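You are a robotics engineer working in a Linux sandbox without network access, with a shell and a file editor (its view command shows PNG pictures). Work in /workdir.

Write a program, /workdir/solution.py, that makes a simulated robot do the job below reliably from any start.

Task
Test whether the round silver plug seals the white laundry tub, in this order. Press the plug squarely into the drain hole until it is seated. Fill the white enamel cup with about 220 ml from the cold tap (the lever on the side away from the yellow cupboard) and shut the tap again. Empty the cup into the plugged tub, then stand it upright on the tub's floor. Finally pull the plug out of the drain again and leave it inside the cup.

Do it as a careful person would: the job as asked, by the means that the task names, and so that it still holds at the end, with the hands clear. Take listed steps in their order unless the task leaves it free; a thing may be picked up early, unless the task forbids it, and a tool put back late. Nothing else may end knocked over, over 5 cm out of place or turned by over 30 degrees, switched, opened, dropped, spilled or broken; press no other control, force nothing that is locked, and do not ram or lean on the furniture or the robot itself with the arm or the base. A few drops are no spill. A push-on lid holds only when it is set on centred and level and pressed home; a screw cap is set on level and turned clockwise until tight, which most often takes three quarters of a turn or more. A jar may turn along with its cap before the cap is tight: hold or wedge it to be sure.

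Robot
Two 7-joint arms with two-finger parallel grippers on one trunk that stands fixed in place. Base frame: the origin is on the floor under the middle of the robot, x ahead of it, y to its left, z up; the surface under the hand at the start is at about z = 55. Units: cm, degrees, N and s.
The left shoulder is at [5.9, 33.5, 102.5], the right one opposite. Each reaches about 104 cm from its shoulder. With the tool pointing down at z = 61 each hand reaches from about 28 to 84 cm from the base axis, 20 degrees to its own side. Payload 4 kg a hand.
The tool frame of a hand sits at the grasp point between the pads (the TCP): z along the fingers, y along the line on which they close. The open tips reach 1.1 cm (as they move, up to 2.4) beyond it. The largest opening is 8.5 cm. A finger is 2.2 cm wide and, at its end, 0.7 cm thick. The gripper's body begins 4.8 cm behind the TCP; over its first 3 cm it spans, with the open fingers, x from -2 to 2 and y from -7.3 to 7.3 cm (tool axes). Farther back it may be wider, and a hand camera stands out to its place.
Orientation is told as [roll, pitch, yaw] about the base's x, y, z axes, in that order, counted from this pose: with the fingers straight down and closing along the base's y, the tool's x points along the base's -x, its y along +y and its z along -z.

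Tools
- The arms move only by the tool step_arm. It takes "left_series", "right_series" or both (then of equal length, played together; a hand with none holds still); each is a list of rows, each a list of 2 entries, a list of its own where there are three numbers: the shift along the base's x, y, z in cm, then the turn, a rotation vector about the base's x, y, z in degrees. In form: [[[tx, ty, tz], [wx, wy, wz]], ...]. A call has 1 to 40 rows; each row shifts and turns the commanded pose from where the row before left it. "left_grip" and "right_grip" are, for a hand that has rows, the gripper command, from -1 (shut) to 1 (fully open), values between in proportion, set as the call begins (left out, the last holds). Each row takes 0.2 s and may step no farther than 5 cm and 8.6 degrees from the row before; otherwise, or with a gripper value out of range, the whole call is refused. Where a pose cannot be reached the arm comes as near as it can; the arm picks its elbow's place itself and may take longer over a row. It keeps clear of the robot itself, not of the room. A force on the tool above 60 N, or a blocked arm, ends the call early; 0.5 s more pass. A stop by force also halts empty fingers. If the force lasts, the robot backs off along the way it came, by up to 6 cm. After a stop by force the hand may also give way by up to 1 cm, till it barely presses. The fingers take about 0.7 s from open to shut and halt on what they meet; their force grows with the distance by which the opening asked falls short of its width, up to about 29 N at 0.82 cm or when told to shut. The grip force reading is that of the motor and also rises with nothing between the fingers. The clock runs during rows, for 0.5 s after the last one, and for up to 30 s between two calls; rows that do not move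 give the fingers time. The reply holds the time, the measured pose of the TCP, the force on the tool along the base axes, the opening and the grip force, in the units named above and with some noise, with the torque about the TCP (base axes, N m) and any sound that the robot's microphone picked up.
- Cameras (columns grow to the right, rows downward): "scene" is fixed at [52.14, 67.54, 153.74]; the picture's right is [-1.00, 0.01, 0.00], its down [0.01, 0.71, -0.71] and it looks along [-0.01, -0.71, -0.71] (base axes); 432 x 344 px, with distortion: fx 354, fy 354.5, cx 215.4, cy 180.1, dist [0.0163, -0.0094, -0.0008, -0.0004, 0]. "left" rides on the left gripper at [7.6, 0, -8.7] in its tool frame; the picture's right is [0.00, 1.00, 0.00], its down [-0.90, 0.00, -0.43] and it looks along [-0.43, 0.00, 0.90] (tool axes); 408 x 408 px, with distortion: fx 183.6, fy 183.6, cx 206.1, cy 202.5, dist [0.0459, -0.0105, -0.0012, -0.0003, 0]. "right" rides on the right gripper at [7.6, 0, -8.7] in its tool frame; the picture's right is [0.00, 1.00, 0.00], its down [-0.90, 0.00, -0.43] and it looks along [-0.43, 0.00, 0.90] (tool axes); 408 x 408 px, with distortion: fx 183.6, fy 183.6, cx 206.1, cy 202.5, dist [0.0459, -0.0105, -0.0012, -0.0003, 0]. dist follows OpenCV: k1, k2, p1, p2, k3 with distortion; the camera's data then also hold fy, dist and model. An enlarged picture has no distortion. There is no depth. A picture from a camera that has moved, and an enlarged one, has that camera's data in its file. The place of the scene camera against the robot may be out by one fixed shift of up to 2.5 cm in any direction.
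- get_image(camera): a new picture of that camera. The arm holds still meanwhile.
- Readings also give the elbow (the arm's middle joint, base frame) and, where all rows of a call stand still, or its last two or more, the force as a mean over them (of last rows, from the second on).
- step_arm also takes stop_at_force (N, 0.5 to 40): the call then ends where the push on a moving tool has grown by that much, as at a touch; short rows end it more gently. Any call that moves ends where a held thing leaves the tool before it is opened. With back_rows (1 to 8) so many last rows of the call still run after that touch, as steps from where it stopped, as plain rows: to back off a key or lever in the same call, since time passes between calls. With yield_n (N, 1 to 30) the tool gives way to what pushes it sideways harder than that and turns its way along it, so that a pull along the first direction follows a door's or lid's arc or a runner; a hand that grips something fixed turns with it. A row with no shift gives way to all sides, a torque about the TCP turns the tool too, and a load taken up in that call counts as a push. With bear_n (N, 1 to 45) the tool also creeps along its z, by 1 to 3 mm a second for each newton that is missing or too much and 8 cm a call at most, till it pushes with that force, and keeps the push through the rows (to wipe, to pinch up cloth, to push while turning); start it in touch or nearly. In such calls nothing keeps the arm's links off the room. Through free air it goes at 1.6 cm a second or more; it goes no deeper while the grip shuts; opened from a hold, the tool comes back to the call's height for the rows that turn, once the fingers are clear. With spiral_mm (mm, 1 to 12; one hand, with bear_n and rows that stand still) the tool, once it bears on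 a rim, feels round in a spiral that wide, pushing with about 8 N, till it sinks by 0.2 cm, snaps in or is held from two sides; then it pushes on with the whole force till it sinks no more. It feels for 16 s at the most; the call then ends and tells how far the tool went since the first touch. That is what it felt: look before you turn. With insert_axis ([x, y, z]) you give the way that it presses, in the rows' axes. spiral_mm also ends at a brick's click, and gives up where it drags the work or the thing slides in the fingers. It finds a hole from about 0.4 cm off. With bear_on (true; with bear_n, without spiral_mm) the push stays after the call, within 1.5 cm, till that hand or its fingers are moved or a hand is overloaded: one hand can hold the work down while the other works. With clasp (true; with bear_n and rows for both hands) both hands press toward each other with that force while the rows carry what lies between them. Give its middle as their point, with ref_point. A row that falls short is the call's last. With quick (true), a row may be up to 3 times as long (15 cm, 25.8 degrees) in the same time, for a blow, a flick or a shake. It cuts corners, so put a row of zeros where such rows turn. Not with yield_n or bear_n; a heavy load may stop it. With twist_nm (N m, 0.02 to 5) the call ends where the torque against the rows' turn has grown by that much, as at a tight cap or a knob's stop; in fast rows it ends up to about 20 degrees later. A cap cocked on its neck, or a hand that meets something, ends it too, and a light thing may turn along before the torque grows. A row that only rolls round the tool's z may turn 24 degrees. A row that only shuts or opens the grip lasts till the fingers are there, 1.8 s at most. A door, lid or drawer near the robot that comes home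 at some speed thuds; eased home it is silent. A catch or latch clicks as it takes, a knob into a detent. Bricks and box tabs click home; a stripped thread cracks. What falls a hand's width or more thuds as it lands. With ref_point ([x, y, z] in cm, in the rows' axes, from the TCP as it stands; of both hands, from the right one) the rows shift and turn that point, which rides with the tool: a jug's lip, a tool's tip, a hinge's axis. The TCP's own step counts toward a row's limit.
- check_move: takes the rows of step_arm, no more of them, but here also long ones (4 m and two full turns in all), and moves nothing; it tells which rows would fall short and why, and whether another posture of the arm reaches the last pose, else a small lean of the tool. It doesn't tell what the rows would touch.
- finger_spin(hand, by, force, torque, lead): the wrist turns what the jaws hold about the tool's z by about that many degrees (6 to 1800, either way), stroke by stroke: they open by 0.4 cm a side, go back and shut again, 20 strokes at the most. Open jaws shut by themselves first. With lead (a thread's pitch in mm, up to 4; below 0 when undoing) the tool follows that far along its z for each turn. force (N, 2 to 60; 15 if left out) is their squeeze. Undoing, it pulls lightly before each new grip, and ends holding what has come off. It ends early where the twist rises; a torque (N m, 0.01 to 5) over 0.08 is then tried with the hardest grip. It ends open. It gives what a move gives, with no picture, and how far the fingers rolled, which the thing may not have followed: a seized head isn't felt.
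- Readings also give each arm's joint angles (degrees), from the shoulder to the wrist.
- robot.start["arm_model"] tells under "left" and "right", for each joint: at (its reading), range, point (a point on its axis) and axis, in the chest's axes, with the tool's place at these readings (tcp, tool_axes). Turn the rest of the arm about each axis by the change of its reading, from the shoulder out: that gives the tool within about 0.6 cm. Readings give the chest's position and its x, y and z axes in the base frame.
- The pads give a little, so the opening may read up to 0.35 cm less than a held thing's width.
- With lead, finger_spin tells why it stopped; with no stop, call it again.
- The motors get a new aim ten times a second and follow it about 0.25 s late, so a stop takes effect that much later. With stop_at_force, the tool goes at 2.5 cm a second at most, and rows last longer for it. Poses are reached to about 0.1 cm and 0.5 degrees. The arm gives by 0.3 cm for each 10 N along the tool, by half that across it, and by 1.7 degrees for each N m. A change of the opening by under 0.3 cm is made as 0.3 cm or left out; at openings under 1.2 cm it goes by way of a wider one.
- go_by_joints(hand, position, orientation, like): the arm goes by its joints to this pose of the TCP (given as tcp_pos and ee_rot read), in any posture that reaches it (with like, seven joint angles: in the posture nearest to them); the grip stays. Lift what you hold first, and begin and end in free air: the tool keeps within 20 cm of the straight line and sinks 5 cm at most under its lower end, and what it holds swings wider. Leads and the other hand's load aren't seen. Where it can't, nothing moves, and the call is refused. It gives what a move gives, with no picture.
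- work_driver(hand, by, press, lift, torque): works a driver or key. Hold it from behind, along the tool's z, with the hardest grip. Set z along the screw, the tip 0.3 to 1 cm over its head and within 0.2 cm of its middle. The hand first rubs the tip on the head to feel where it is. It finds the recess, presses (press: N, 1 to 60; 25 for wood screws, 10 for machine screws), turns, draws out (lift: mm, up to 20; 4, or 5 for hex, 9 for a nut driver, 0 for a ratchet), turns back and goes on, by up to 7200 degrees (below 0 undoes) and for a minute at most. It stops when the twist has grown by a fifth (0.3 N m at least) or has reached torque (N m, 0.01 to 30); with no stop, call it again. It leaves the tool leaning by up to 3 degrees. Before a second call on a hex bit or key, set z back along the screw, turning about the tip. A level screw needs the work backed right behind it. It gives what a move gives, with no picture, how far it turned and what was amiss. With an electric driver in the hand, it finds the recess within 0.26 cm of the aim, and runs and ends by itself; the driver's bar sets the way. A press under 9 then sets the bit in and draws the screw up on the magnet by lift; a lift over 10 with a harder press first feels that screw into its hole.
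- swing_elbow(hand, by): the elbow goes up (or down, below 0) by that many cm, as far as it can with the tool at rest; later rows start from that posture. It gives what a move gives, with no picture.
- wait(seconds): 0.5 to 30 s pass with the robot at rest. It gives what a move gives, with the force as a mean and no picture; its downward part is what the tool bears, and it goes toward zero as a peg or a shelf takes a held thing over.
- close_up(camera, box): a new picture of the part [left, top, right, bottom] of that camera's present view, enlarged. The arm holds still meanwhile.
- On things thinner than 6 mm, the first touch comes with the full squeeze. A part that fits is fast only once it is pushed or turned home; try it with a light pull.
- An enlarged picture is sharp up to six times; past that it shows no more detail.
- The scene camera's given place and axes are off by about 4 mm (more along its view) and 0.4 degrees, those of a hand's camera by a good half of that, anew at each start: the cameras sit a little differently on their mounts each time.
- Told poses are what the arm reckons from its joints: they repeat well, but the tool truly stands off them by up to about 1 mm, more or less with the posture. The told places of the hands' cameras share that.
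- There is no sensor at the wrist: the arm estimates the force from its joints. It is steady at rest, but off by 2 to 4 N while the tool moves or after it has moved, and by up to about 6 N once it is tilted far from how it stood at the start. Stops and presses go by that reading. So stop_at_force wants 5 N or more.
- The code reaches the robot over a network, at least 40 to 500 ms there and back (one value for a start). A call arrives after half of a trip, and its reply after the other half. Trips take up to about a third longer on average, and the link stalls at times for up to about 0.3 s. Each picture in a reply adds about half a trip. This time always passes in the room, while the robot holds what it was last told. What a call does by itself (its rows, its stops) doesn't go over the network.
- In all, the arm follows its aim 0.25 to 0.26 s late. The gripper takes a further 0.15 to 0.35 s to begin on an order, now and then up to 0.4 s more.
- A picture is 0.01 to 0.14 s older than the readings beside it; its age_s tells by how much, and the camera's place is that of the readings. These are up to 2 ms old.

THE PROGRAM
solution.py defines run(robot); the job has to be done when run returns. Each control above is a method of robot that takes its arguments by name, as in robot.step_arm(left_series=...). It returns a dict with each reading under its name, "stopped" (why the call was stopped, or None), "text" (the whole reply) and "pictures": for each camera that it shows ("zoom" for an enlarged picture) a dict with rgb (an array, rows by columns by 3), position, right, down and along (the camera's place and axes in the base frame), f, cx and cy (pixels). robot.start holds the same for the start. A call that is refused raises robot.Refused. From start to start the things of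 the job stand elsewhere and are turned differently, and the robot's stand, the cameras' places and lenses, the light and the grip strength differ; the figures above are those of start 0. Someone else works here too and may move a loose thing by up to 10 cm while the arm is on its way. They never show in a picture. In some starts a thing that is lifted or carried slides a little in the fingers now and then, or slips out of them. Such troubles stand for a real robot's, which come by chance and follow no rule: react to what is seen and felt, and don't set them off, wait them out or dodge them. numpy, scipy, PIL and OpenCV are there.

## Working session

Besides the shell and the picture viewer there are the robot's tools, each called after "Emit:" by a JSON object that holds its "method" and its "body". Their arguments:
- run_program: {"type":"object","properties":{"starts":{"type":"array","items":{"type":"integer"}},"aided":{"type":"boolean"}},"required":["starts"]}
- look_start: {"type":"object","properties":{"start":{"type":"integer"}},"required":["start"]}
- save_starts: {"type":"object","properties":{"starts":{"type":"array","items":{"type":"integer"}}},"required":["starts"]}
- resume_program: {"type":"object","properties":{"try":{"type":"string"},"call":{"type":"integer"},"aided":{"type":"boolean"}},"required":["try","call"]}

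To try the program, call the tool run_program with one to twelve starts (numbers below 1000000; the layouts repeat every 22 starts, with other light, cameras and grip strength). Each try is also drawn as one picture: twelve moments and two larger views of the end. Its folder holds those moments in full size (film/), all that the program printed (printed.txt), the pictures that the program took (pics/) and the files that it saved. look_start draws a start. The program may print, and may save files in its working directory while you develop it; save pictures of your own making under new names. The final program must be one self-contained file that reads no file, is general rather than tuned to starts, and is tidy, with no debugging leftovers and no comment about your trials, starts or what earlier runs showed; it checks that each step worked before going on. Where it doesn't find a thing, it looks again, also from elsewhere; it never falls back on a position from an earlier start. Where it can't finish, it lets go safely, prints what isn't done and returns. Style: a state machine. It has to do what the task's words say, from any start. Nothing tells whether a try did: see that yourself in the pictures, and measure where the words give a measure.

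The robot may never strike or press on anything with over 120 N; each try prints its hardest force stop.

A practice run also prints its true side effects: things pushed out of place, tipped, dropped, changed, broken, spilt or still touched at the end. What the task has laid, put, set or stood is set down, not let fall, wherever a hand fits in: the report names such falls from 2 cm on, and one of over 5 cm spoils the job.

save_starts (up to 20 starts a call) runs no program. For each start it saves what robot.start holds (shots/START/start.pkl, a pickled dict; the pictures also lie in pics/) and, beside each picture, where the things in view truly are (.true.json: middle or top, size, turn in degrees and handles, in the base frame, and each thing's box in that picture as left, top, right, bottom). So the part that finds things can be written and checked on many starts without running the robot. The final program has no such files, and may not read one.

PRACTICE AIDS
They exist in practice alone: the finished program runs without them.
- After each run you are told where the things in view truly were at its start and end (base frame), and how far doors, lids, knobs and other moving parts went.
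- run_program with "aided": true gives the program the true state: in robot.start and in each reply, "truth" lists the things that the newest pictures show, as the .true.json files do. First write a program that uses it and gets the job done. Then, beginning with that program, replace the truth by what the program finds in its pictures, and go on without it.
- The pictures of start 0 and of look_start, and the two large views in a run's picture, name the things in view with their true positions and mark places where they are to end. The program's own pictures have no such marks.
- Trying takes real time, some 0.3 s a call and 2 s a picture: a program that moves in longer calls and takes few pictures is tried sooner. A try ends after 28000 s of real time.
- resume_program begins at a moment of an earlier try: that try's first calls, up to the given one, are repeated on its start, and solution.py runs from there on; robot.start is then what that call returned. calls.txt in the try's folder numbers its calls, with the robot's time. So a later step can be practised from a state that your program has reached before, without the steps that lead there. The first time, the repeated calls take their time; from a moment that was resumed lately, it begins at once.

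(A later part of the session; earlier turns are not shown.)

View /workdir/v/a232.png

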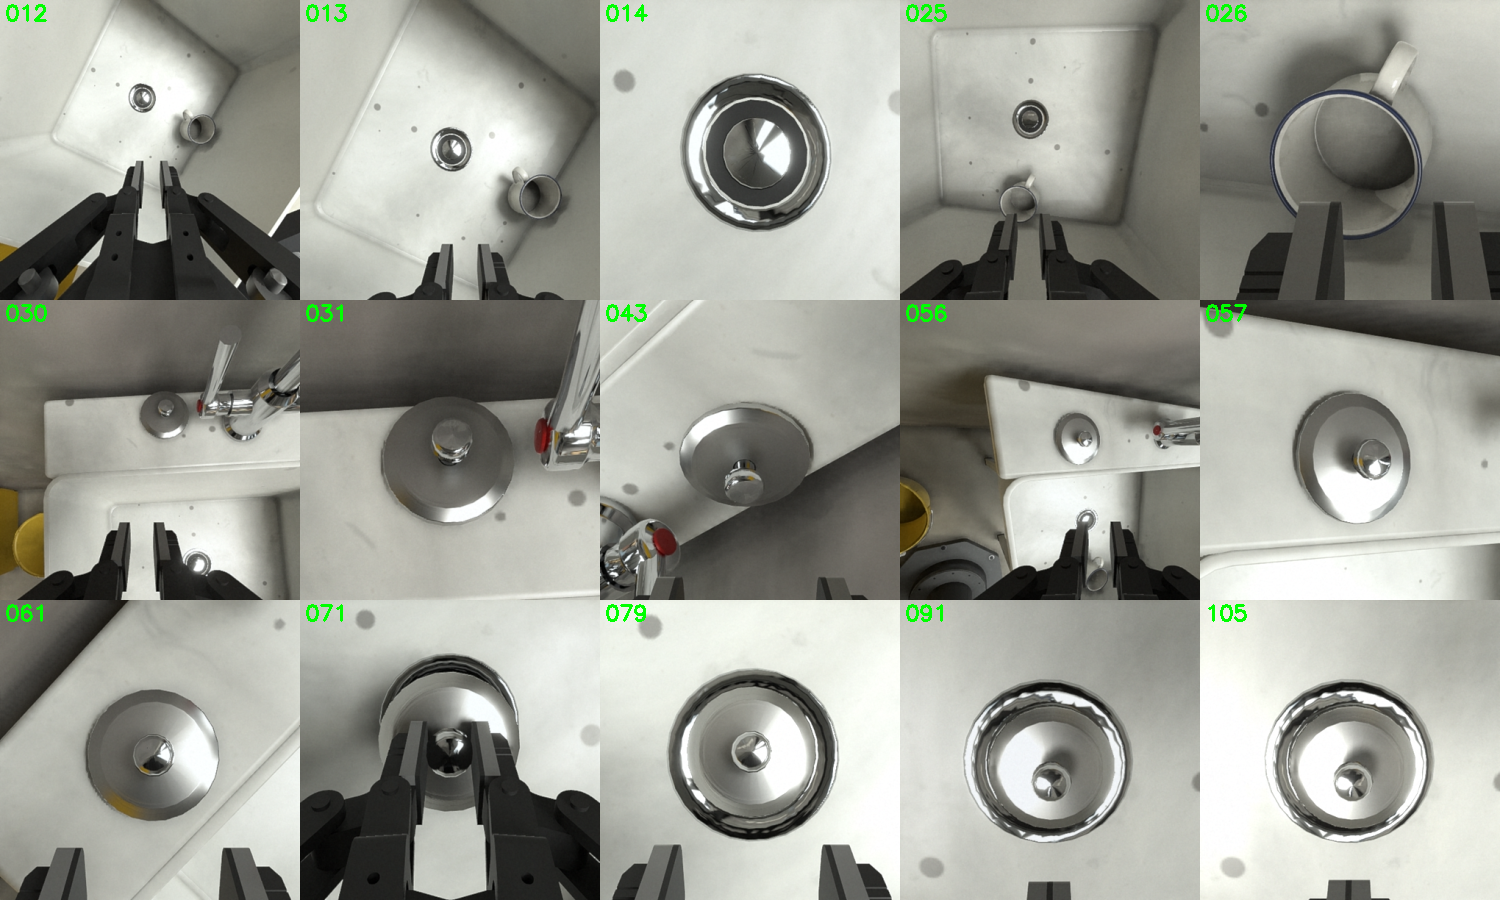

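View /workdir/v/a233.png

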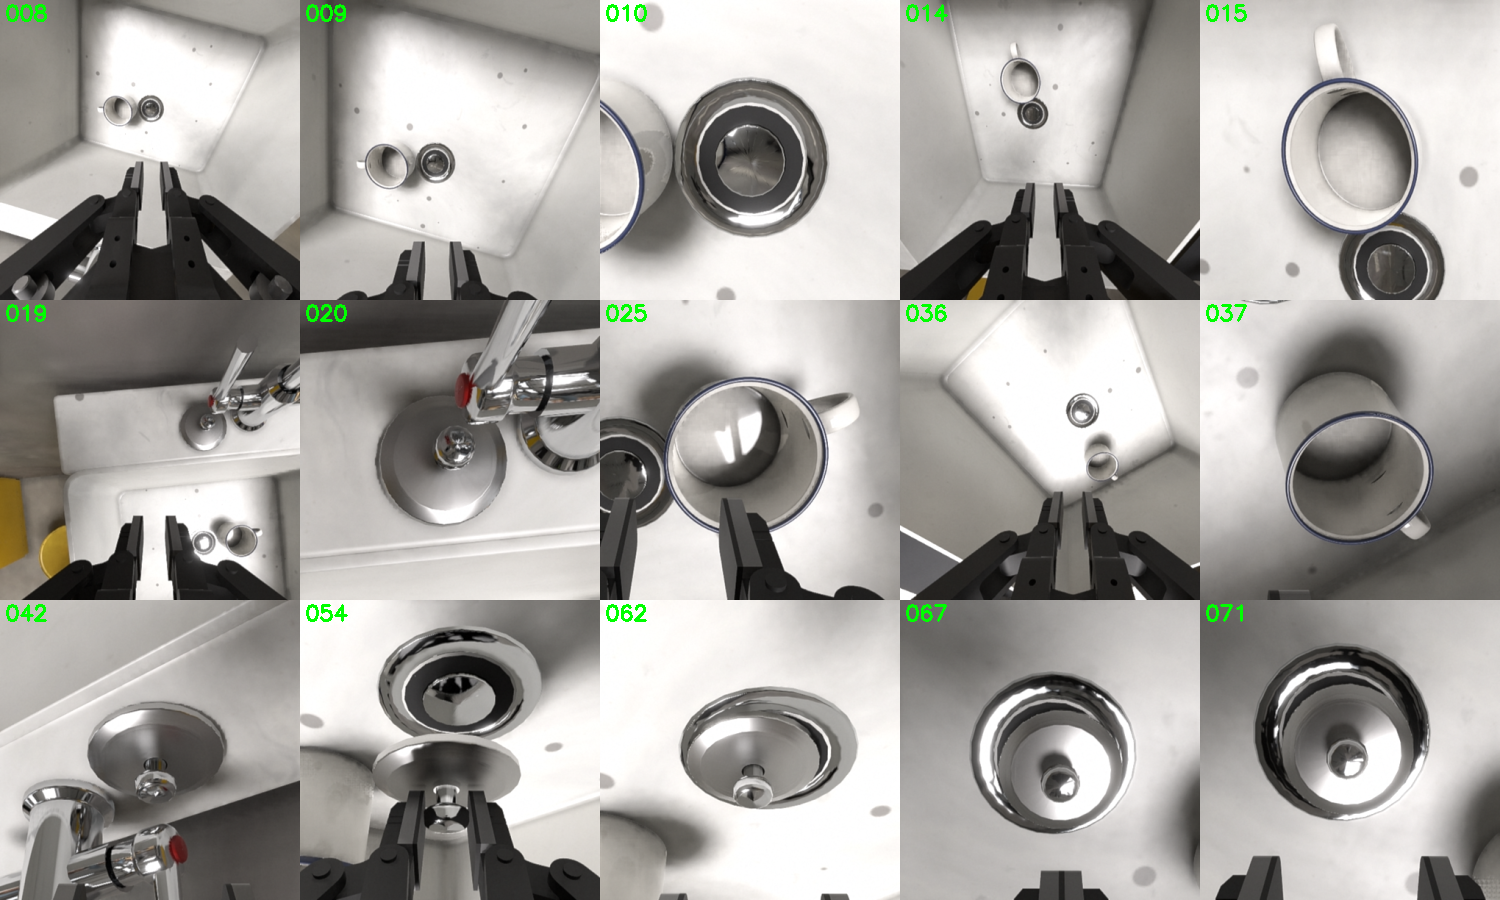

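View /workdir/v/a241.png

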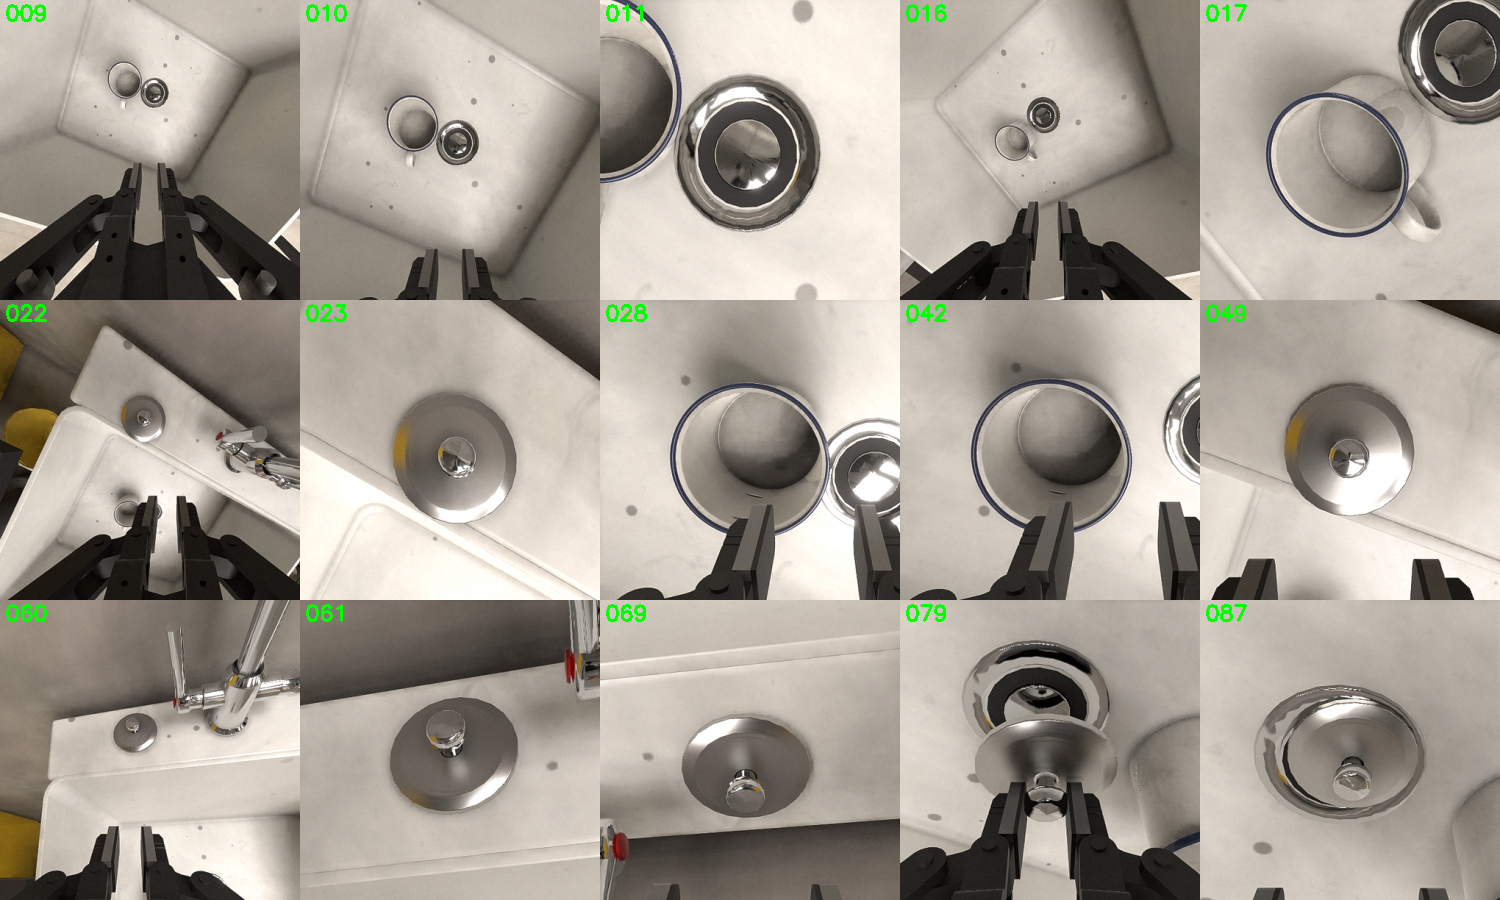

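```bash
cd /workdir && cp solution.py solution_v7_run050.py && rm -rf src_v7 && cp -r src src_v7 && cat dev.py | head -80; cat res3.py; cat res_cfg.txt; sed -n 75,303p src/a_head.py | grep -n -A14 -E "def pad_reach|def hand_shape|def plug_shape"; tail -5 runs/049_start175/log.txt | cut -c1-300; sed -n 100,108p runs/049_start175/calls.txt; sed -n 102,110p runs/049_start174/calls.txt
```

```text
import sys,pickle,time; sys.path.insert(0,'/workdir')
import numpy as np, re
import sol
from sol import *
np.set_printoptions(precision=2,suppress=True,linewidth=200)
N=[0]; TRUTH={}; BODY=[None]; LOG=open('log.txt','w')
def log(*a): print(*a,file=LOG,flush=True)
def note(reply):
    for t in reply.get('truth',[]): TRUTH[t['name']]=dict(t,n=N[0])
_call=Body.call
def call(self,control,**a):
    BODY[0]=self
    if not N[0]: note(self.robot.start)
    r=_call(self,control,**a); N[0]+=1; note(r)
    if control not in('close_up','get_image'):
        e=[l for l in r['text'].split('\n') if not re.match(r'(left|right)_[a-z_ ]+: |chest|clock|(left|right) joints allow|.* times; it has',l)]
        h=a.get('hand') or ('left' if 'left_series' in a else 'right' if 'right_series' in a else None)
        if h and control=='step_arm': log('   #%d t%.0f %s'%(N[0],r['clock'],h[0]),self.tcp(h),'F',self.force(h).round(1),'w',self.width(h),{k:v for k,v in a.items() if 'series' not in k and 'grip' not in k and 'axis' not in k} or '',(r['stopped'] or '')[:90],[x[:150] for x in e if x!=r['stopped']] or '')
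        elif e or r['stopped']: log('   #%d'%N[0],control,r['stopped'],e)
    return r
Body.call=call
_engage=Body.engage
def engage(self,options,*a,**k):
    t=time.process_time()
    try: hand,keys=_engage(self,options,*a,**k)
    except NoWay: log('  NOWAY',sys._getframe(1).f_code.co_name); raise
    log('  engage',sys._getframe(1).f_code.co_name,hand,'#%d cpu %.1f'%(N[0],time.process_time()-t),'key',keys[min(1,len(keys)-1)],'q',self.posture(hand).round()); return hand,keys
Body.engage=engage
def true(name):
    fr=BODY[0].frame; key={'plug':'plug','cup':'mixing cup','drain':'laundry tub plug hole'}[name]; t=TRUTH.get(key)
    if not t: return None
    if name=='drain': return fr.from_base(np.array(t['top'])),0,0,t['n']
    p=fr.from_base(np.array(t['centre'])); hd=t['yaw']-fr.angle
    if t['tilt']<8:
        if name=='cup': p=p-1.6*bearing(hd)
        p[2]=t['foot_top_z'][0]
    return p,hd,t['tilt'],t['n']
def keep(kind,pic,**k):
    b=BODY[0]
    pickle.dump(dict(kind=kind,data=pic.data,frame=(b.frame.origin[0],b.frame.origin[1],b.frame.angle),truth=dict(TRUTH),n=N[0],**k),open('%03d_%s.pkl'%(N[0],kind),'wb'))
_standing=sol.standing
def standing(picture,thing,guess,reach):
    r=_standing(picture,thing,guess,reach); t=true(thing.name); wide=max(reach)>4
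    nm='open' if thing is OPEN_DRAIN else thing.name
    keep(('seek' if wide else 'spot')+nm,picture,guess=guess,reach=reach)
    log('  %s %s #%d'%('SEEK' if wide else 'spot',nm,N[0]),r[0][0],'q %.2f'%r[0][1],'OK' if r[0][1]>thing.least else 'no',*(('err',r[0][0]-t[0],'tilt',t[2],'' if t[3]==N[0] else 'old') if t else ()))
    return r
sol.standing=standing
def true_lie(name):
    fr=BODY[0].frame; t=TRUTH.get('plug' if name=='plug' else 'mixing cup')
    if not t: return None
    c=fr.from_base(np.array(t['centre'])); hd=fr.from_base(np.array(t['handles'][0]))-c
    return c,round(float(np.degrees(np.arctan2(hd[1],hd[0])))),t['tilt'],'' if t['n']==N[0] else 'old'
if hasattr(sol,'lying'):
    _lying=sol.lying
    def lying(picture,thing,guess,reach):
        r=_lying(picture,thing,guess,reach); wide=reach[0]>4
        keep(('wide' if wide else 'near')+thing.name,picture,guess=guess,reach=reach,found=r,caller=sys._getframe(2).f_code.co_name)
        log('  %s %s #%d'%('LYING' if wide else 'lying',thing.name,N[0]),r[0][0],'q %.2f'%r[0][1],'true',*(true_lie(thing.name) or ()))
        return r
    sol.lying=lying
_held=sol.held_plug_in
def held_plug_in(picture,foot):
    f=_held(picture,foot); t=true('plug')
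    keep('heldplug',picture,foot=foot)
    log('  held plug #%d'%N[0],f,'slid',f-foot,*(('err',f-t[0],'true tilt',t[2]) if t else ()))
    return f
sol.held_plug_in=held_plug_in
_handle=sol.handle_in
def handle_in(picture,foot):
    h,m=_handle(picture,foot); t=true('cup'); keep('handle',picture,foot=foot)
    log('  handle %.0f margin %.2f'%(h,m),'err %.0f'%wrapped(h-t[1]) if t else ''); return h,m
sol.handle_in=handle_in
_water=sol.water_volume
def water_volume(picture,foot):
    v=_water(picture,foot); log('  water %.0f t %.1f'%(v,BODY[0].clock()),'taps',[TRUTH[k]['now'] for k in('cold tap','hot tap','tap spout') if k in TRUTH]); return v
sol.water_volume=water_volume
_tub=sol.tub_in
def tub_in(pictures,*a):
    r=_tub(pictures,*a); log('  tub',r[0],'%.2f'%r[1]); return r
"""resume harness for the try 046_start217: the tub's frame is given, the state machine goes on from stow_plug"""
import sys,pickle; sys.path.insert(0,'/workdir')
import dev, sol
from sol import *
def run(robot):
    s0=pickle.load(open('/workdir/shots/0/start.pkl','rb'))
    for k in('arm_model','chest position','chest axes'):
        if k not in robot.start: robot.start[k]=s0[k]
    robot.start['pictures']=dict(s0['pictures'],**robot.start.get('pictures',{}))
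    def find_tub(job):
        job.body.set_frame(Frame(64.6,-6.2,45.0)); job.plug_hint=DRAIN; job.pours=1
        return 'stow_plug'
    Job.find_tub=find_tub
    sol.run(robot)
030_start125 51 place_plug
030_start130 39 place_plug
030_start131 46 place_plug
030_start132 268 stow_plug
030_start134 75 place_plug
030_start128 181 check_plug
030_start135 177 check_plug
032_start152 247 stow_plug
032_start156 62 place_plug
032_start158 36 place_plug
032_start150 178 check_plug
032_start153 187 check_plug
59:def pad_reach(width):
60-    """How far the finger tips stand beyond the TCP at this opening."""
61-    return np.sqrt(5.715 ** 2 - (width / 2 - 0.49) ** 2) - 3.3
62-
63-
64:def hand_shape(width):
65-    """Balls that cover a hand with this opening, in its tool frame."""
66-    tip, half = pad_reach(width), width / 2
67-    side = [(x, half + y, tip - z, r) for x in (-0.7, 0.7) for y, z, r in ((0.35, 0.4, 0.45), (0.5, 1.7, 0.6))]
68-    side += [(0, half + 0.8, tip - 3.1, 1.2), (0, half + 0.9, tip - 4.9, 1.7), (0, half + 2.2, tip - 5.1, 1.3),
69-             (0, half / 2 + 4.1, tip / 2 - 6.3, 1.3), (0, 5.7, -7.6, 1.5), (0, 2.5, -7.0, 2.6),
70-             (7.7, 0.8, -9.8, 2.7), (5.3, 2.4, -15.3, 3.0)]
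71-    middle = [(0, 0, -4.8, 2.4), (0, 0, -9.5, 4.0), (-3.6, 0, -10, 2.6)]
72-    wrist = [(0, 0, z, 4.2) for z in (-13, -17, -21, -25)]
73-    return np.array(side + [(x, -y, z, r) for x, y, z, r in side] + middle + wrist, float)
74-
75-
76:def plug_shape(foot):
77-    return balls(foot + ring(PLUG_R - 0.5, 10) + UP, 0.5)
78-
79-
80-def cup_shape(foot, handle):
81-    body = [balls(foot + ring(BEAD_R - 1.5, 8) + z * UP, 1.7) for z in (2.3, 6.6)]
82-    return np.vstack(body + [balls([foot + 5.8 * bearing(handle) + 5.0 * UP], 2.0)])
83-
84-
85-# ---------------------------------------------------------------- the room
86-
87-def box_distance(points, low, high):
88-    out = np.maximum(np.subtract(low, points, dtype=points.dtype), np.subtract(points, high, dtype=points.dtype))
89-    return np.linalg.norm(np.maximum(out, 0), axis=-1) + np.minimum(out.max(-1), 0)
90-
   #565 t882 l [-1.34  8.42 72.85] F [-0.9  0.8 -0.4] w 3.0   
  spot cup #566 [-2.66 11.96 55.  ] q 0.86 OK err [-0.23  0.19  0.  ] tilt 0 
SETBACK stow_plug the plug was not to be seen #566
STATE recover t882 #566 ('plug', array([ 0.74, -0.11, 56.3 ]), 180) ('cup', array([-2.43, 11.77, 55.  ]), 0)
STATE clear_hands t882 #566 ('plug', array([ 0.74, -0.11, 56.3 ]), 180) ('cup', array([-2.43, 11.77, 55.  ]), 0)
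100 200.2 s step_arm
101 200.3 s get_image
102 202.1 s step_arm
103 206.3 s step_arm
104 208.4 s step_arm
105 211.4 s go_by_joints
106 211.5 s close_up
107 211.8 s close_up
108 212.0 s close_up
102 223.4 s step_arm
103 223.7 s get_image
104 225.9 s step_arm
105 230.3 s step_arm
106 232.6 s step_arm
107 234.8 s go_by_joints
108 235.1 s close_up
109 235.8 s close_up
110 236.3 s close_up
```

```bash
cd /workdir && ls runs/*/*_wideplug.pkl | wc -l; ls runs/*/*_nearplug.pkl | wc -l; ls runs/*/*_wideplug.pkl | cut -d/ -f2 | sort | uniq -c | tr '\n' ' '; cat ed.py; grep -h -E "DROP" runs/0*/log.txt | grep -o -E "\), [0-9]+, [0-9]+\)" | cut -d, -f2 | sort -n | uniq -c | tr '\n' ' '; sed -n 80,140p dev.py
```

```text
89
406
      6 032_start152       5 032_start156       6 032_start158       1 033_start125       1 034_start130       1 035_start131       5 036_start134       1 038_start158       1 039_start132       3 041_start134       1 047_start217       1 048_start160       1 048_start165       2 048_start166       3 048_start167       5 048_start168       4 048_start169       4 048_start171       8 049_start161      10 049_start164       1 049_start165       7 049_start174       8 049_start175       4 049_start179 class F:
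    def __init__(s,p): s.p='/workdir/'+p; s.t=open(s.p).read()
    def sub(s,old,new):
        assert s.t.count(old)==1,(old[:70],s.t.count(old)); s.t=s.t.replace(old,new); s.save(); return s
    def span(s,a,b,new):
        assert s.t.count(a)==1,(a[:70],s.t.count(a))
        i=s.t.index(a); j=s.t.index(b,i); s.t=s.t[:i]+new+s.t[j:]; s.save(); return s
    def save(s): open(s.p,'w').write(s.t)
     91  0       1  5       5  88       4  138       6  139       8  140       5  180     r=_tub(pictures,*a); log('  tub',r[0],'%.2f'%r[1]); return r
sol.tub_in=tub_in
_set=Body.set_frame
def set_frame(self,frame):
    _set(self,frame); BODY[0]=self
    if not N[0]: note(self.robot.start)
    h=TRUTH.get('laundry tub plug hole')
    if h and frame.origin.any(): log('  frame err',frame.from_base(np.array(h['top']))[:2],'%.2f'%wrapped(frame.angle-h['yaw']-90))
Body.set_frame=set_frame
def wrap(name):
    f=getattr(Job,name)
    def g(self,*a):
        log('STATE',name,'t%.0f #%d'%(self.body.clock(),N[0]),*((k,true(k)[0],true(k)[2]) for k in('plug','cup') if true(k)))
        try: return f(self,*a)
        except Setback as e: log('SETBACK',name,e,'#%d'%N[0]); raise
    setattr(Job,name,g)
for _,states in STEPS:
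    for n in states: wrap(n)
wrap('recover')
```

```bash
cd /workdir && grep -E "DROP" runs/0*/log.txt | grep -E "\), 180, " | cut -c1-200; for r in 048_start169 048_start171 049_start161; do echo == $r; grep -E "DROP|LYING|lying|SETBACK|NOWAY|engage pick" runs/$r/log.txt | cut -c1-190 | head -50; done
```

```text
runs/032_start149/log.txt:DROP empty_cup from [-2.18 22.31 82.66] now (array([-2.85, 14.01, 59.  ]), np.float64(-189.44256000000001), 180, 174) n 174 w 0.0
runs/048_start169/log.txt:DROP at 6.5 from the cup now (array([-4.16, -3.7 , 56.3 ]), np.float64(-3.072998400000003), 180, 105) cup [-11.02  -9.79  55.  ] n 105 w 0.0
runs/049_start164/log.txt:DROP at 6.6 from the cup now (array([-3.2 ,  4.48, 56.3 ]), np.float64(-171.077376), 180, 101) cup [-9.81 10.89 55.  ] n 101 w 0.0
runs/049_start175/log.txt:DROP at 7.2 from the cup now (array([ 0.74, -0.11, 56.3 ]), np.float64(-63.0864), 180, 101) cup [-8.91  9.2  55.  ] n 101 w 0.0
runs/049_start179/log.txt:DROP at 7.9 from the cup now (array([ 6.08, -0.96, 56.3 ]), np.float64(-63.1296), 180, 241) cup [  5.45 -14.81  55.  ] n 241 w 0.0
== 048_start169
SETBACK place_plug the fingers missed the plug #28
DROP at 10.1 from the cup now (array([-3.81, -3.07, 55.  ]), np.float64(-99.0729984), 0, 88) cup [-11.02  -9.79  55.  ] n 88 w 0.0
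SETBACK stow_plug the right hand did not get through: the held thing left the tool #88
DROP at 6.5 from the cup now (array([-4.16, -3.7 , 56.3 ]), np.float64(-3.072998400000003), 180, 105) cup [-11.02  -9.79  55.  ] n 105 w 0.0
SETBACK stow_plug the right hand did not get through: the held thing left the tool #105
  LYING plug #141 [ -4.53  -3.24 -76.3 ] q 0.67 true [-4.16 -3.7  56.3 ] 0 180 
  lying plug #142 [  -4.2    -3.19 -107.14] q 0.42 true [-4.16 -3.7  56.3 ] 0 180 
  lying plug #143 [-10.65 -14.41 133.47] q 0.30 true [-4.16 -3.7  56.3 ] 0 180 
  lying plug #144 [-10.45  -9.64  49.46] q 0.26 true [-4.16 -3.7  56.3 ] 0 180 
  lying plug #145 [ -5.01 -24.59  91.9 ] q 0.14 true [-4.16 -3.7  56.3 ] 0 180 
  NOWAY pick_up
  engage pick_up right #148 cpu 3.6 key [ -4.39  -3.32  63.02 -35.03   1.58  73.85] q [ 15.  65. -10.  69.  13.  45.  88.]
  lying plug #149 [  -4.21   -3.34 -103.73] q 0.61 true [-4.16 -3.7  56.3 ] 0 180 
SETBACK stow_plug the plug had fallen over #157
  LYING plug #192 [ 2.19  8.79 40.12] q 0.49 true [ 2.85  9.23 56.3 ] 0 180 
  lying plug #193 [ 2.17  8.78 28.87] q 0.39 true [ 2.85  9.23 56.3 ] 0 180 
  lying plug #194 [  2.16 -24.56  89.16] q 0.22 true [ 2.85  9.23 56.3 ] 0 180 
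  lying plug #195 [ -5.58 -24.55  87.72] q 0.16 true [ 2.85  9.23 56.3 ] 0 180 
  lying plug #196 [  5.46 -24.66  86.75] q 0.20 true [ 2.85  9.23 56.3 ] 0 180 
  engage pick_up right #201 cpu 1.5 key [   3.28    9.89   62.85 -132.25   13.97   15.14] q [ 29.  84. -46.  35.  58.  83.  21.]
  lying plug #202 [ 1.02  6.87 48.67] q 0.24 true [ 2.85  9.23 56.3 ] 0 180 
SETBACK stow_plug the plug had fallen over #211
  LYING plug #244 [-12.37 -23.15  91.85] q 0.48 true [ 12.86 -20.06  56.7 ] 157 140 
  lying plug #245 [-11.61 -24.72  88.09] q 0.08 true [ 12.86 -20.06  56.7 ] 157 140 
  lying plug #246 [  1.21 -24.39  94.44] q 0.22 true [ 12.86 -20.06  56.7 ] 157 140 
  lying plug #247 [ -0.09 -24.69  94.9 ] q 0.21 true [ 12.86 -20.06  56.7 ] 157 140 
  lying plug #248 [  5.18 -24.38  86.14] q 0.24 true [ 12.86 -20.06  56.7 ] 157 140 
SETBACK stow_plug the plug was not to be seen #263
  LYING plug #295 [ 13.3  -20.69 145.17] q 0.41 true [ 12.86 -20.06  56.7 ] 157 140 
  lying plug #296 [ 13.31 -20.73 150.57] q 0.48 true [ 12.86 -20.06  56.7 ] 157 140 
  lying plug #297 [  -4.74   16.38 -155.46] q 0.22 true [ 12.86 -20.06  56.7 ] 157 140 
  lying plug #298 [ -6.57  12.55 106.25] q 0.27 true [ 12.86 -20.06  56.7 ] 157 140 
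  lying plug #299 [  -8.52   12.94 -152.74] q 0.22 true [ 12.86 -20.06  56.7 ] 157 140 
  engage pick_up right #304 cpu 1.5 key [ 10.5  -17.24  61.05 -52.17  49.64 165.3 ] q [  21.   78.  -10.   71.  120.   34. -122.]
  lying plug #305 [ 13.54 -20.34 149.27] q 0.59 true [ 12.86 -20.06  56.7 ] 157 140 
SETBACK stow_plug the plug had fallen over #314
DROP at 9.3 from the cup now (array([-8.18,  4.29, 55.  ]), np.float64(-88.0729984), 0, 332) cup [-6.44 12.96 55.  ] n 332 w 0.0
SETBACK stow_plug the right hand did not get through: the held thing left the tool #332
== 048_start171
DROP at 7.2 from the cup now (array([ 5.8 , -1.15, 56.7 ]), np.float64(-14.335974399999998), 140, 69) cup [-9.   -9.96 55.  ] n 69 w 0.0
SETBACK stow_plug the right hand did not get through: the held thing left the tool #69
  LYING plug #105 [  5.34  -0.35 -78.46] q 0.59 true [ 5.8  -1.15 56.7 ] -76 140 
  lying plug #106 [  5.37  -0.36 -74.57] q 0.61 true [ 5.8  -1.15 56.7 ] -76 140 
  lying plug #107 [  2.06 -24.71  86.72] q 0.11 true [ 5.8  -1.15 56.7 ] -76 140 
  lying plug #108 [ -3.61 -24.8   96.34] q 0.10 true [ 5.8  -1.15 56.7 ] -76 140 
  lying plug #109 [ -1.08 -24.66  88.51] q 0.14 true [ 5.8  -1.15 56.7 ] -76 140 
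  NOWAY pick_up
  engage pick_up right #112 cpu 3.5 key [  4.32  -0.92  62.9   16.8   11.98 104.69] q [ 16.  69. -11.  62.   4.  41. 115.]
  lying plug #113 [  5.5   -0.39 -83.04] q 0.57 true [ 5.8  -1.15 56.7 ] -76 140 
SETBACK stow_plug the plug had fallen over #121
  LYING plug #154 [   2.03    9.21 -104.35] q 0.59 true [ 1.97  8.42 56.7 ] -104 140 
  lying plug #155 [   1.97    9.17 -103.86] q 0.74 true [ 1.97  8.42 56.7 ] -104 140 
  lying plug #156 [-12.65 -11.38 -44.78] q 0.30 true [ 1.97  8.42 56.7 ] -104 140 
  lying plug #157 [  6.25 -24.74  91.67] q 0.11 true [ 1.97  8.42 56.7 ] -104 140 
  lying plug #158 [-19.53 -24.2   75.49] q 0.15 true [ 1.97  8.42 56.7 ] -104 140 
  engage pick_up right #163 cpu 3.7 key [  0.05   5.87  61.71  58.64  40.   168.44] q [ 15.  75.  15.  66. 115. -64. -31.]
  lying plug #164 [   2.02    9.11 -105.31] q 0.61 true [ 1.97  8.42 56.7 ] -104 140 
SETBACK stow_plug the plug had fallen over #172
DROP at 8.0 from the cup now (array([-4.54, -3.92, 55.  ]), np.float64(-191.3359744), 0, 189) cup [-9.   -9.96 55.  ] n 189 w 0.0
SETBACK stow_plug the right hand did not get through: the held thing left the tool #189
DROP at 7.7 from the cup now (array([ 7.99, -2.36, 56.7 ]), np.float64(75.6640256), 138, 206) cup [-9.   -9.96 55.  ] n 206 w 0.0
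SETBACK stow_plug the right hand did not get through: the held thing left the tool #206
  LYING plug #242 [  7.07  -1.91 -20.57] q 0.63 true [ 7.99 -2.36 56.7 ] -24 138 
  lying plug #243 [  7.06  -1.95 -28.63] q 0.63 true [ 7.99 -2.36 56.7 ] -24 138 
  lying plug #244 [  4.67 -24.45  93.77] q 0.13 true [ 7.99 -2.36 56.7 ] -24 138 
  lying plug #245 [ -5.91 -24.83  87.43] q 0.08 true [ 7.99 -2.36 56.7 ] -24 138 
  lying plug #246 [-11.2  -24.17  90.33] q 0.13 true [ 7.99 -2.36 56.7 ] -24 138 
  NOWAY pick_up
  engage pick_up right #250 cpu 3.1 key [  6.44  -1.31  62.91 -42.57  11.39 -18.39] q [ 41.  72.  34.  59. 143. -47.  13.]
  lying plug #251 [  7.19  -2.05 -24.8 ] q 0.67 true [ 7.99 -2.36 56.7 ] -24 138 
SETBACK stow_plug the plug had fallen over #259
  LYING plug #294 [  -1.89   10.59 -134.09] q 0.58 true [-2.26 10.   56.7 ] -135 138 
  lying plug #295 [  -1.91   10.51 -136.78] q 0.59 true [-2.26 10.   56.7 ] -135 138 
  lying plug #296 [ -8.88 -24.39  91.54] q 0.07 true [-2.26 10.   56.7 ] -135 138 
  lying plug #297 [  5.01 -24.62  88.34] q 0.14 true [-2.26 10.   56.7 ] -135 138 
  lying plug #298 [-14.19 -24.44  89.63] q 0.18 true [-2.26 10.   56.7 ] -135 138 
  engage pick_up right #304 cpu 2.1 key [  -3.81    7.26   61.75   60.75   39.28 -168.39] q [ 20.  74.  24.  75. -72.  68. 135.]
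  lying plug #305 [  -1.96   10.63 -129.86] q 0.52 true [-2.26 10.   56.7 ] -135 138 
SETBACK stow_plug the plug had fallen over #313
== 049_start161
DROP at 6.9 from the cup now (array([-4.41,  4.06, 56.7 ]), np.float64(-30.494976), 140, 70) cup [-11.69  -4.7   55.  ] n 70 w 0.0
SETBACK stow_plug the right hand did not get through: the held thing left the tool #70
  LYING plug #102 [  -3.58    4.75 -153.12] q 0.57 true [-4.41  4.06 56.7 ] -145 140 
  lying plug #103 [  -3.53    4.75 -151.5 ] q 0.62 true [-4.41  4.06 56.7 ] -145 140 
  lying plug #104 [ -5.87 -24.96  89.52] q 0.18 true [-4.41  4.06 56.7 ] -145 140 
  lying plug #105 [  1.34 -24.59  93.21] q 0.15 true [-4.41  4.06 56.7 ] -145 140 
  lying plug #106 [ -11.54   -4.01 -114.95] q 0.28 true [-4.41  4.06 56.7 ] -145 140 
  NOWAY pick_up
  engage pick_up right #108 cpu 2.2 key [ -4.67   4.33  62.93  18.36  10.14 171.46] q [24. 63. -3. 75. -7. 34. 53.]
  lying plug #109 [  -3.49    4.6  -145.42] q 0.69 true [-4.41  4.06 56.7 ] -145 140 
SETBACK stow_plug the plug had fallen over #117
  LYING plug #151 [  -2.11    8.97 -135.24] q 0.60 true [-3.1   8.44 56.7 ] -135 140 
  lying plug #152 [  -2.11    8.92 -141.13] q 0.74 true [-3.1   8.44 56.7 ] -135 140 
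  lying plug #153 [-15.7   -7.12  -2.5 ] q 0.27 true [-3.1   8.44 56.7 ] -135 140 
  lying plug #154 [ -9.31 -23.65  93.78] q 0.20 true [-3.1   8.44 56.7 ] -135 140 
  lying plug #155 [  1.49 -24.94  87.08] q 0.15 true [-3.1   8.44 56.7 ] -135 140 
  engage pick_up right #159 cpu 1.5 key [  -4.54    6.2    61.85   48.89   37.66 -173.3 ] q [  4.  71. -11.  76. -45.  40. 117.]
  lying plug #160 [  -2.47    9.08 -138.6 ] q 0.67 true [-3.1   8.44 56.7 ] -135 140 
SETBACK stow_plug the plug had fallen over #168
DROP at 8.3 from the cup now (array([-6.63,  0.9 , 55.  ]), np.float64(121.50502399999999), 0, 185) cup [-11.69  -4.7   55.  ] n 185 w 0.0
SETBACK stow_plug the right hand did not get through: the held thing left the tool #185
DROP at 7.3 from the cup now (array([-1.44,  4.75, 56.7 ]), np.float64(74.50502399999999), 140, 205) cup [-11.69  -4.7   55.  ] n 205 w 0.0
SETBACK stow_plug the right hand did not get through: the held thing left the tool #205
  LYING plug #239 [  8.83 -23.15  88.6 ] q 0.49 true [-1.44  4.75 56.7 ] -166 140 
  lying plug #240 [  9.98 -24.93  86.66] q 0.21 true [-1.44  4.75 56.7 ] -166 140 
  lying plug #241 [ -5.2  -24.64  88.98] q 0.21 true [-1.44  4.75 56.7 ] -166 140 
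  lying plug #242 [  9.85 -24.91  87.36] q 0.22 true [-1.44  4.75 56.7 ] -166 140 
  lying plug #243 [  1.73 -24.17  95.32] q 0.24 true [-1.44  4.75 56.7 ] -166 140 
SETBACK stow_plug the plug was not to be seen #258
  LYING plug #290 [  -0.29    4.73 -173.26] q 0.52 true [-1.44  4.75 56.7 ] -166 140 
  lying plug #291 [  -0.31    4.77 -166.15] q 0.68 true [-1.44  4.75 56.7 ] -166 140 
  lying plug #292 [  7.85  24.29 -90.97] q 0.18 true [-1.44  4.75 56.7 ] -166 140 
  lying plug #293 [  -1.7    19.26 -150.21] q 0.20 true [-1.44  4.75 56.7 ] -166 140 
  lying plug #294 [  12.73   24.14 -103.75] q 0.17 true [-1.44  4.75 56.7 ] -166 140 
  NOWAY pick_up
  engage pick_up right #297 cpu 1.2 key [-1.92  2.21 62.23 60.99 30.71 32.02] q [ 15.  76.  10.  52. -46.  64. -93.]
  lying plug #298 [  -0.34    2.85 -155.75] q 0.56 true [-1.44  4.75 56.7 ] -166 140 
SETBACK stow_plug the fallen plug is not where it was #298
  LYING plug #339 [ -0.77   5.17 192.72] q 0.52 true [-1.44  4.75 56.7 ] -166 140 
  lying plug #340 [ -0.68   5.22 194.45] q 0.65 true [-1.44  4.75 56.7 ] -166 140 
  lying plug #341 [-4.15 13.72 97.59] q 0.22 true [-1.44  4.75 56.7 ] -166 140 
  lying plug #342 [ -1.59  16.27 130.84] q 0.20 true [-1.44  4.75 56.7 ] -166 140 
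  lying plug #343 [  -1.02   19.13 -151.9 ] q 0.22 true [-1.44  4.75 56.7 ] -166 140 
  engage pick_up right #347 cpu 1.3 key [-2.91  3.08 62.21 46.07 31.13 21.61] q [  -0.   73.  -26.   70.  -11.   36. -108.]
  lying plug #348 [ -0.85   3.55 195.87] q 0.53 true [-1.44  4.75 56.7 ] -166 140 
SETBACK stow_plug the fallen plug is not where it was #348
  LYING plug #390 [ -0.26   4.71 185.53] q 0.51 true [-1.44  4.75 56.7 ] -166 140 
  lying plug #391 [ -0.3    4.78 192.17] q 0.67 true [-1.44  4.75 56.7 ] -166 140 
  lying plug #392 [  -0.95   18.98 -166.1 ] q 0.27 true [-1.44  4.75 56.7 ] -166 140 
  lying plug #393 [  9.54  24.21 -85.45] q 0.19 true [-1.44  4.75 56.7 ] -166 140 
```

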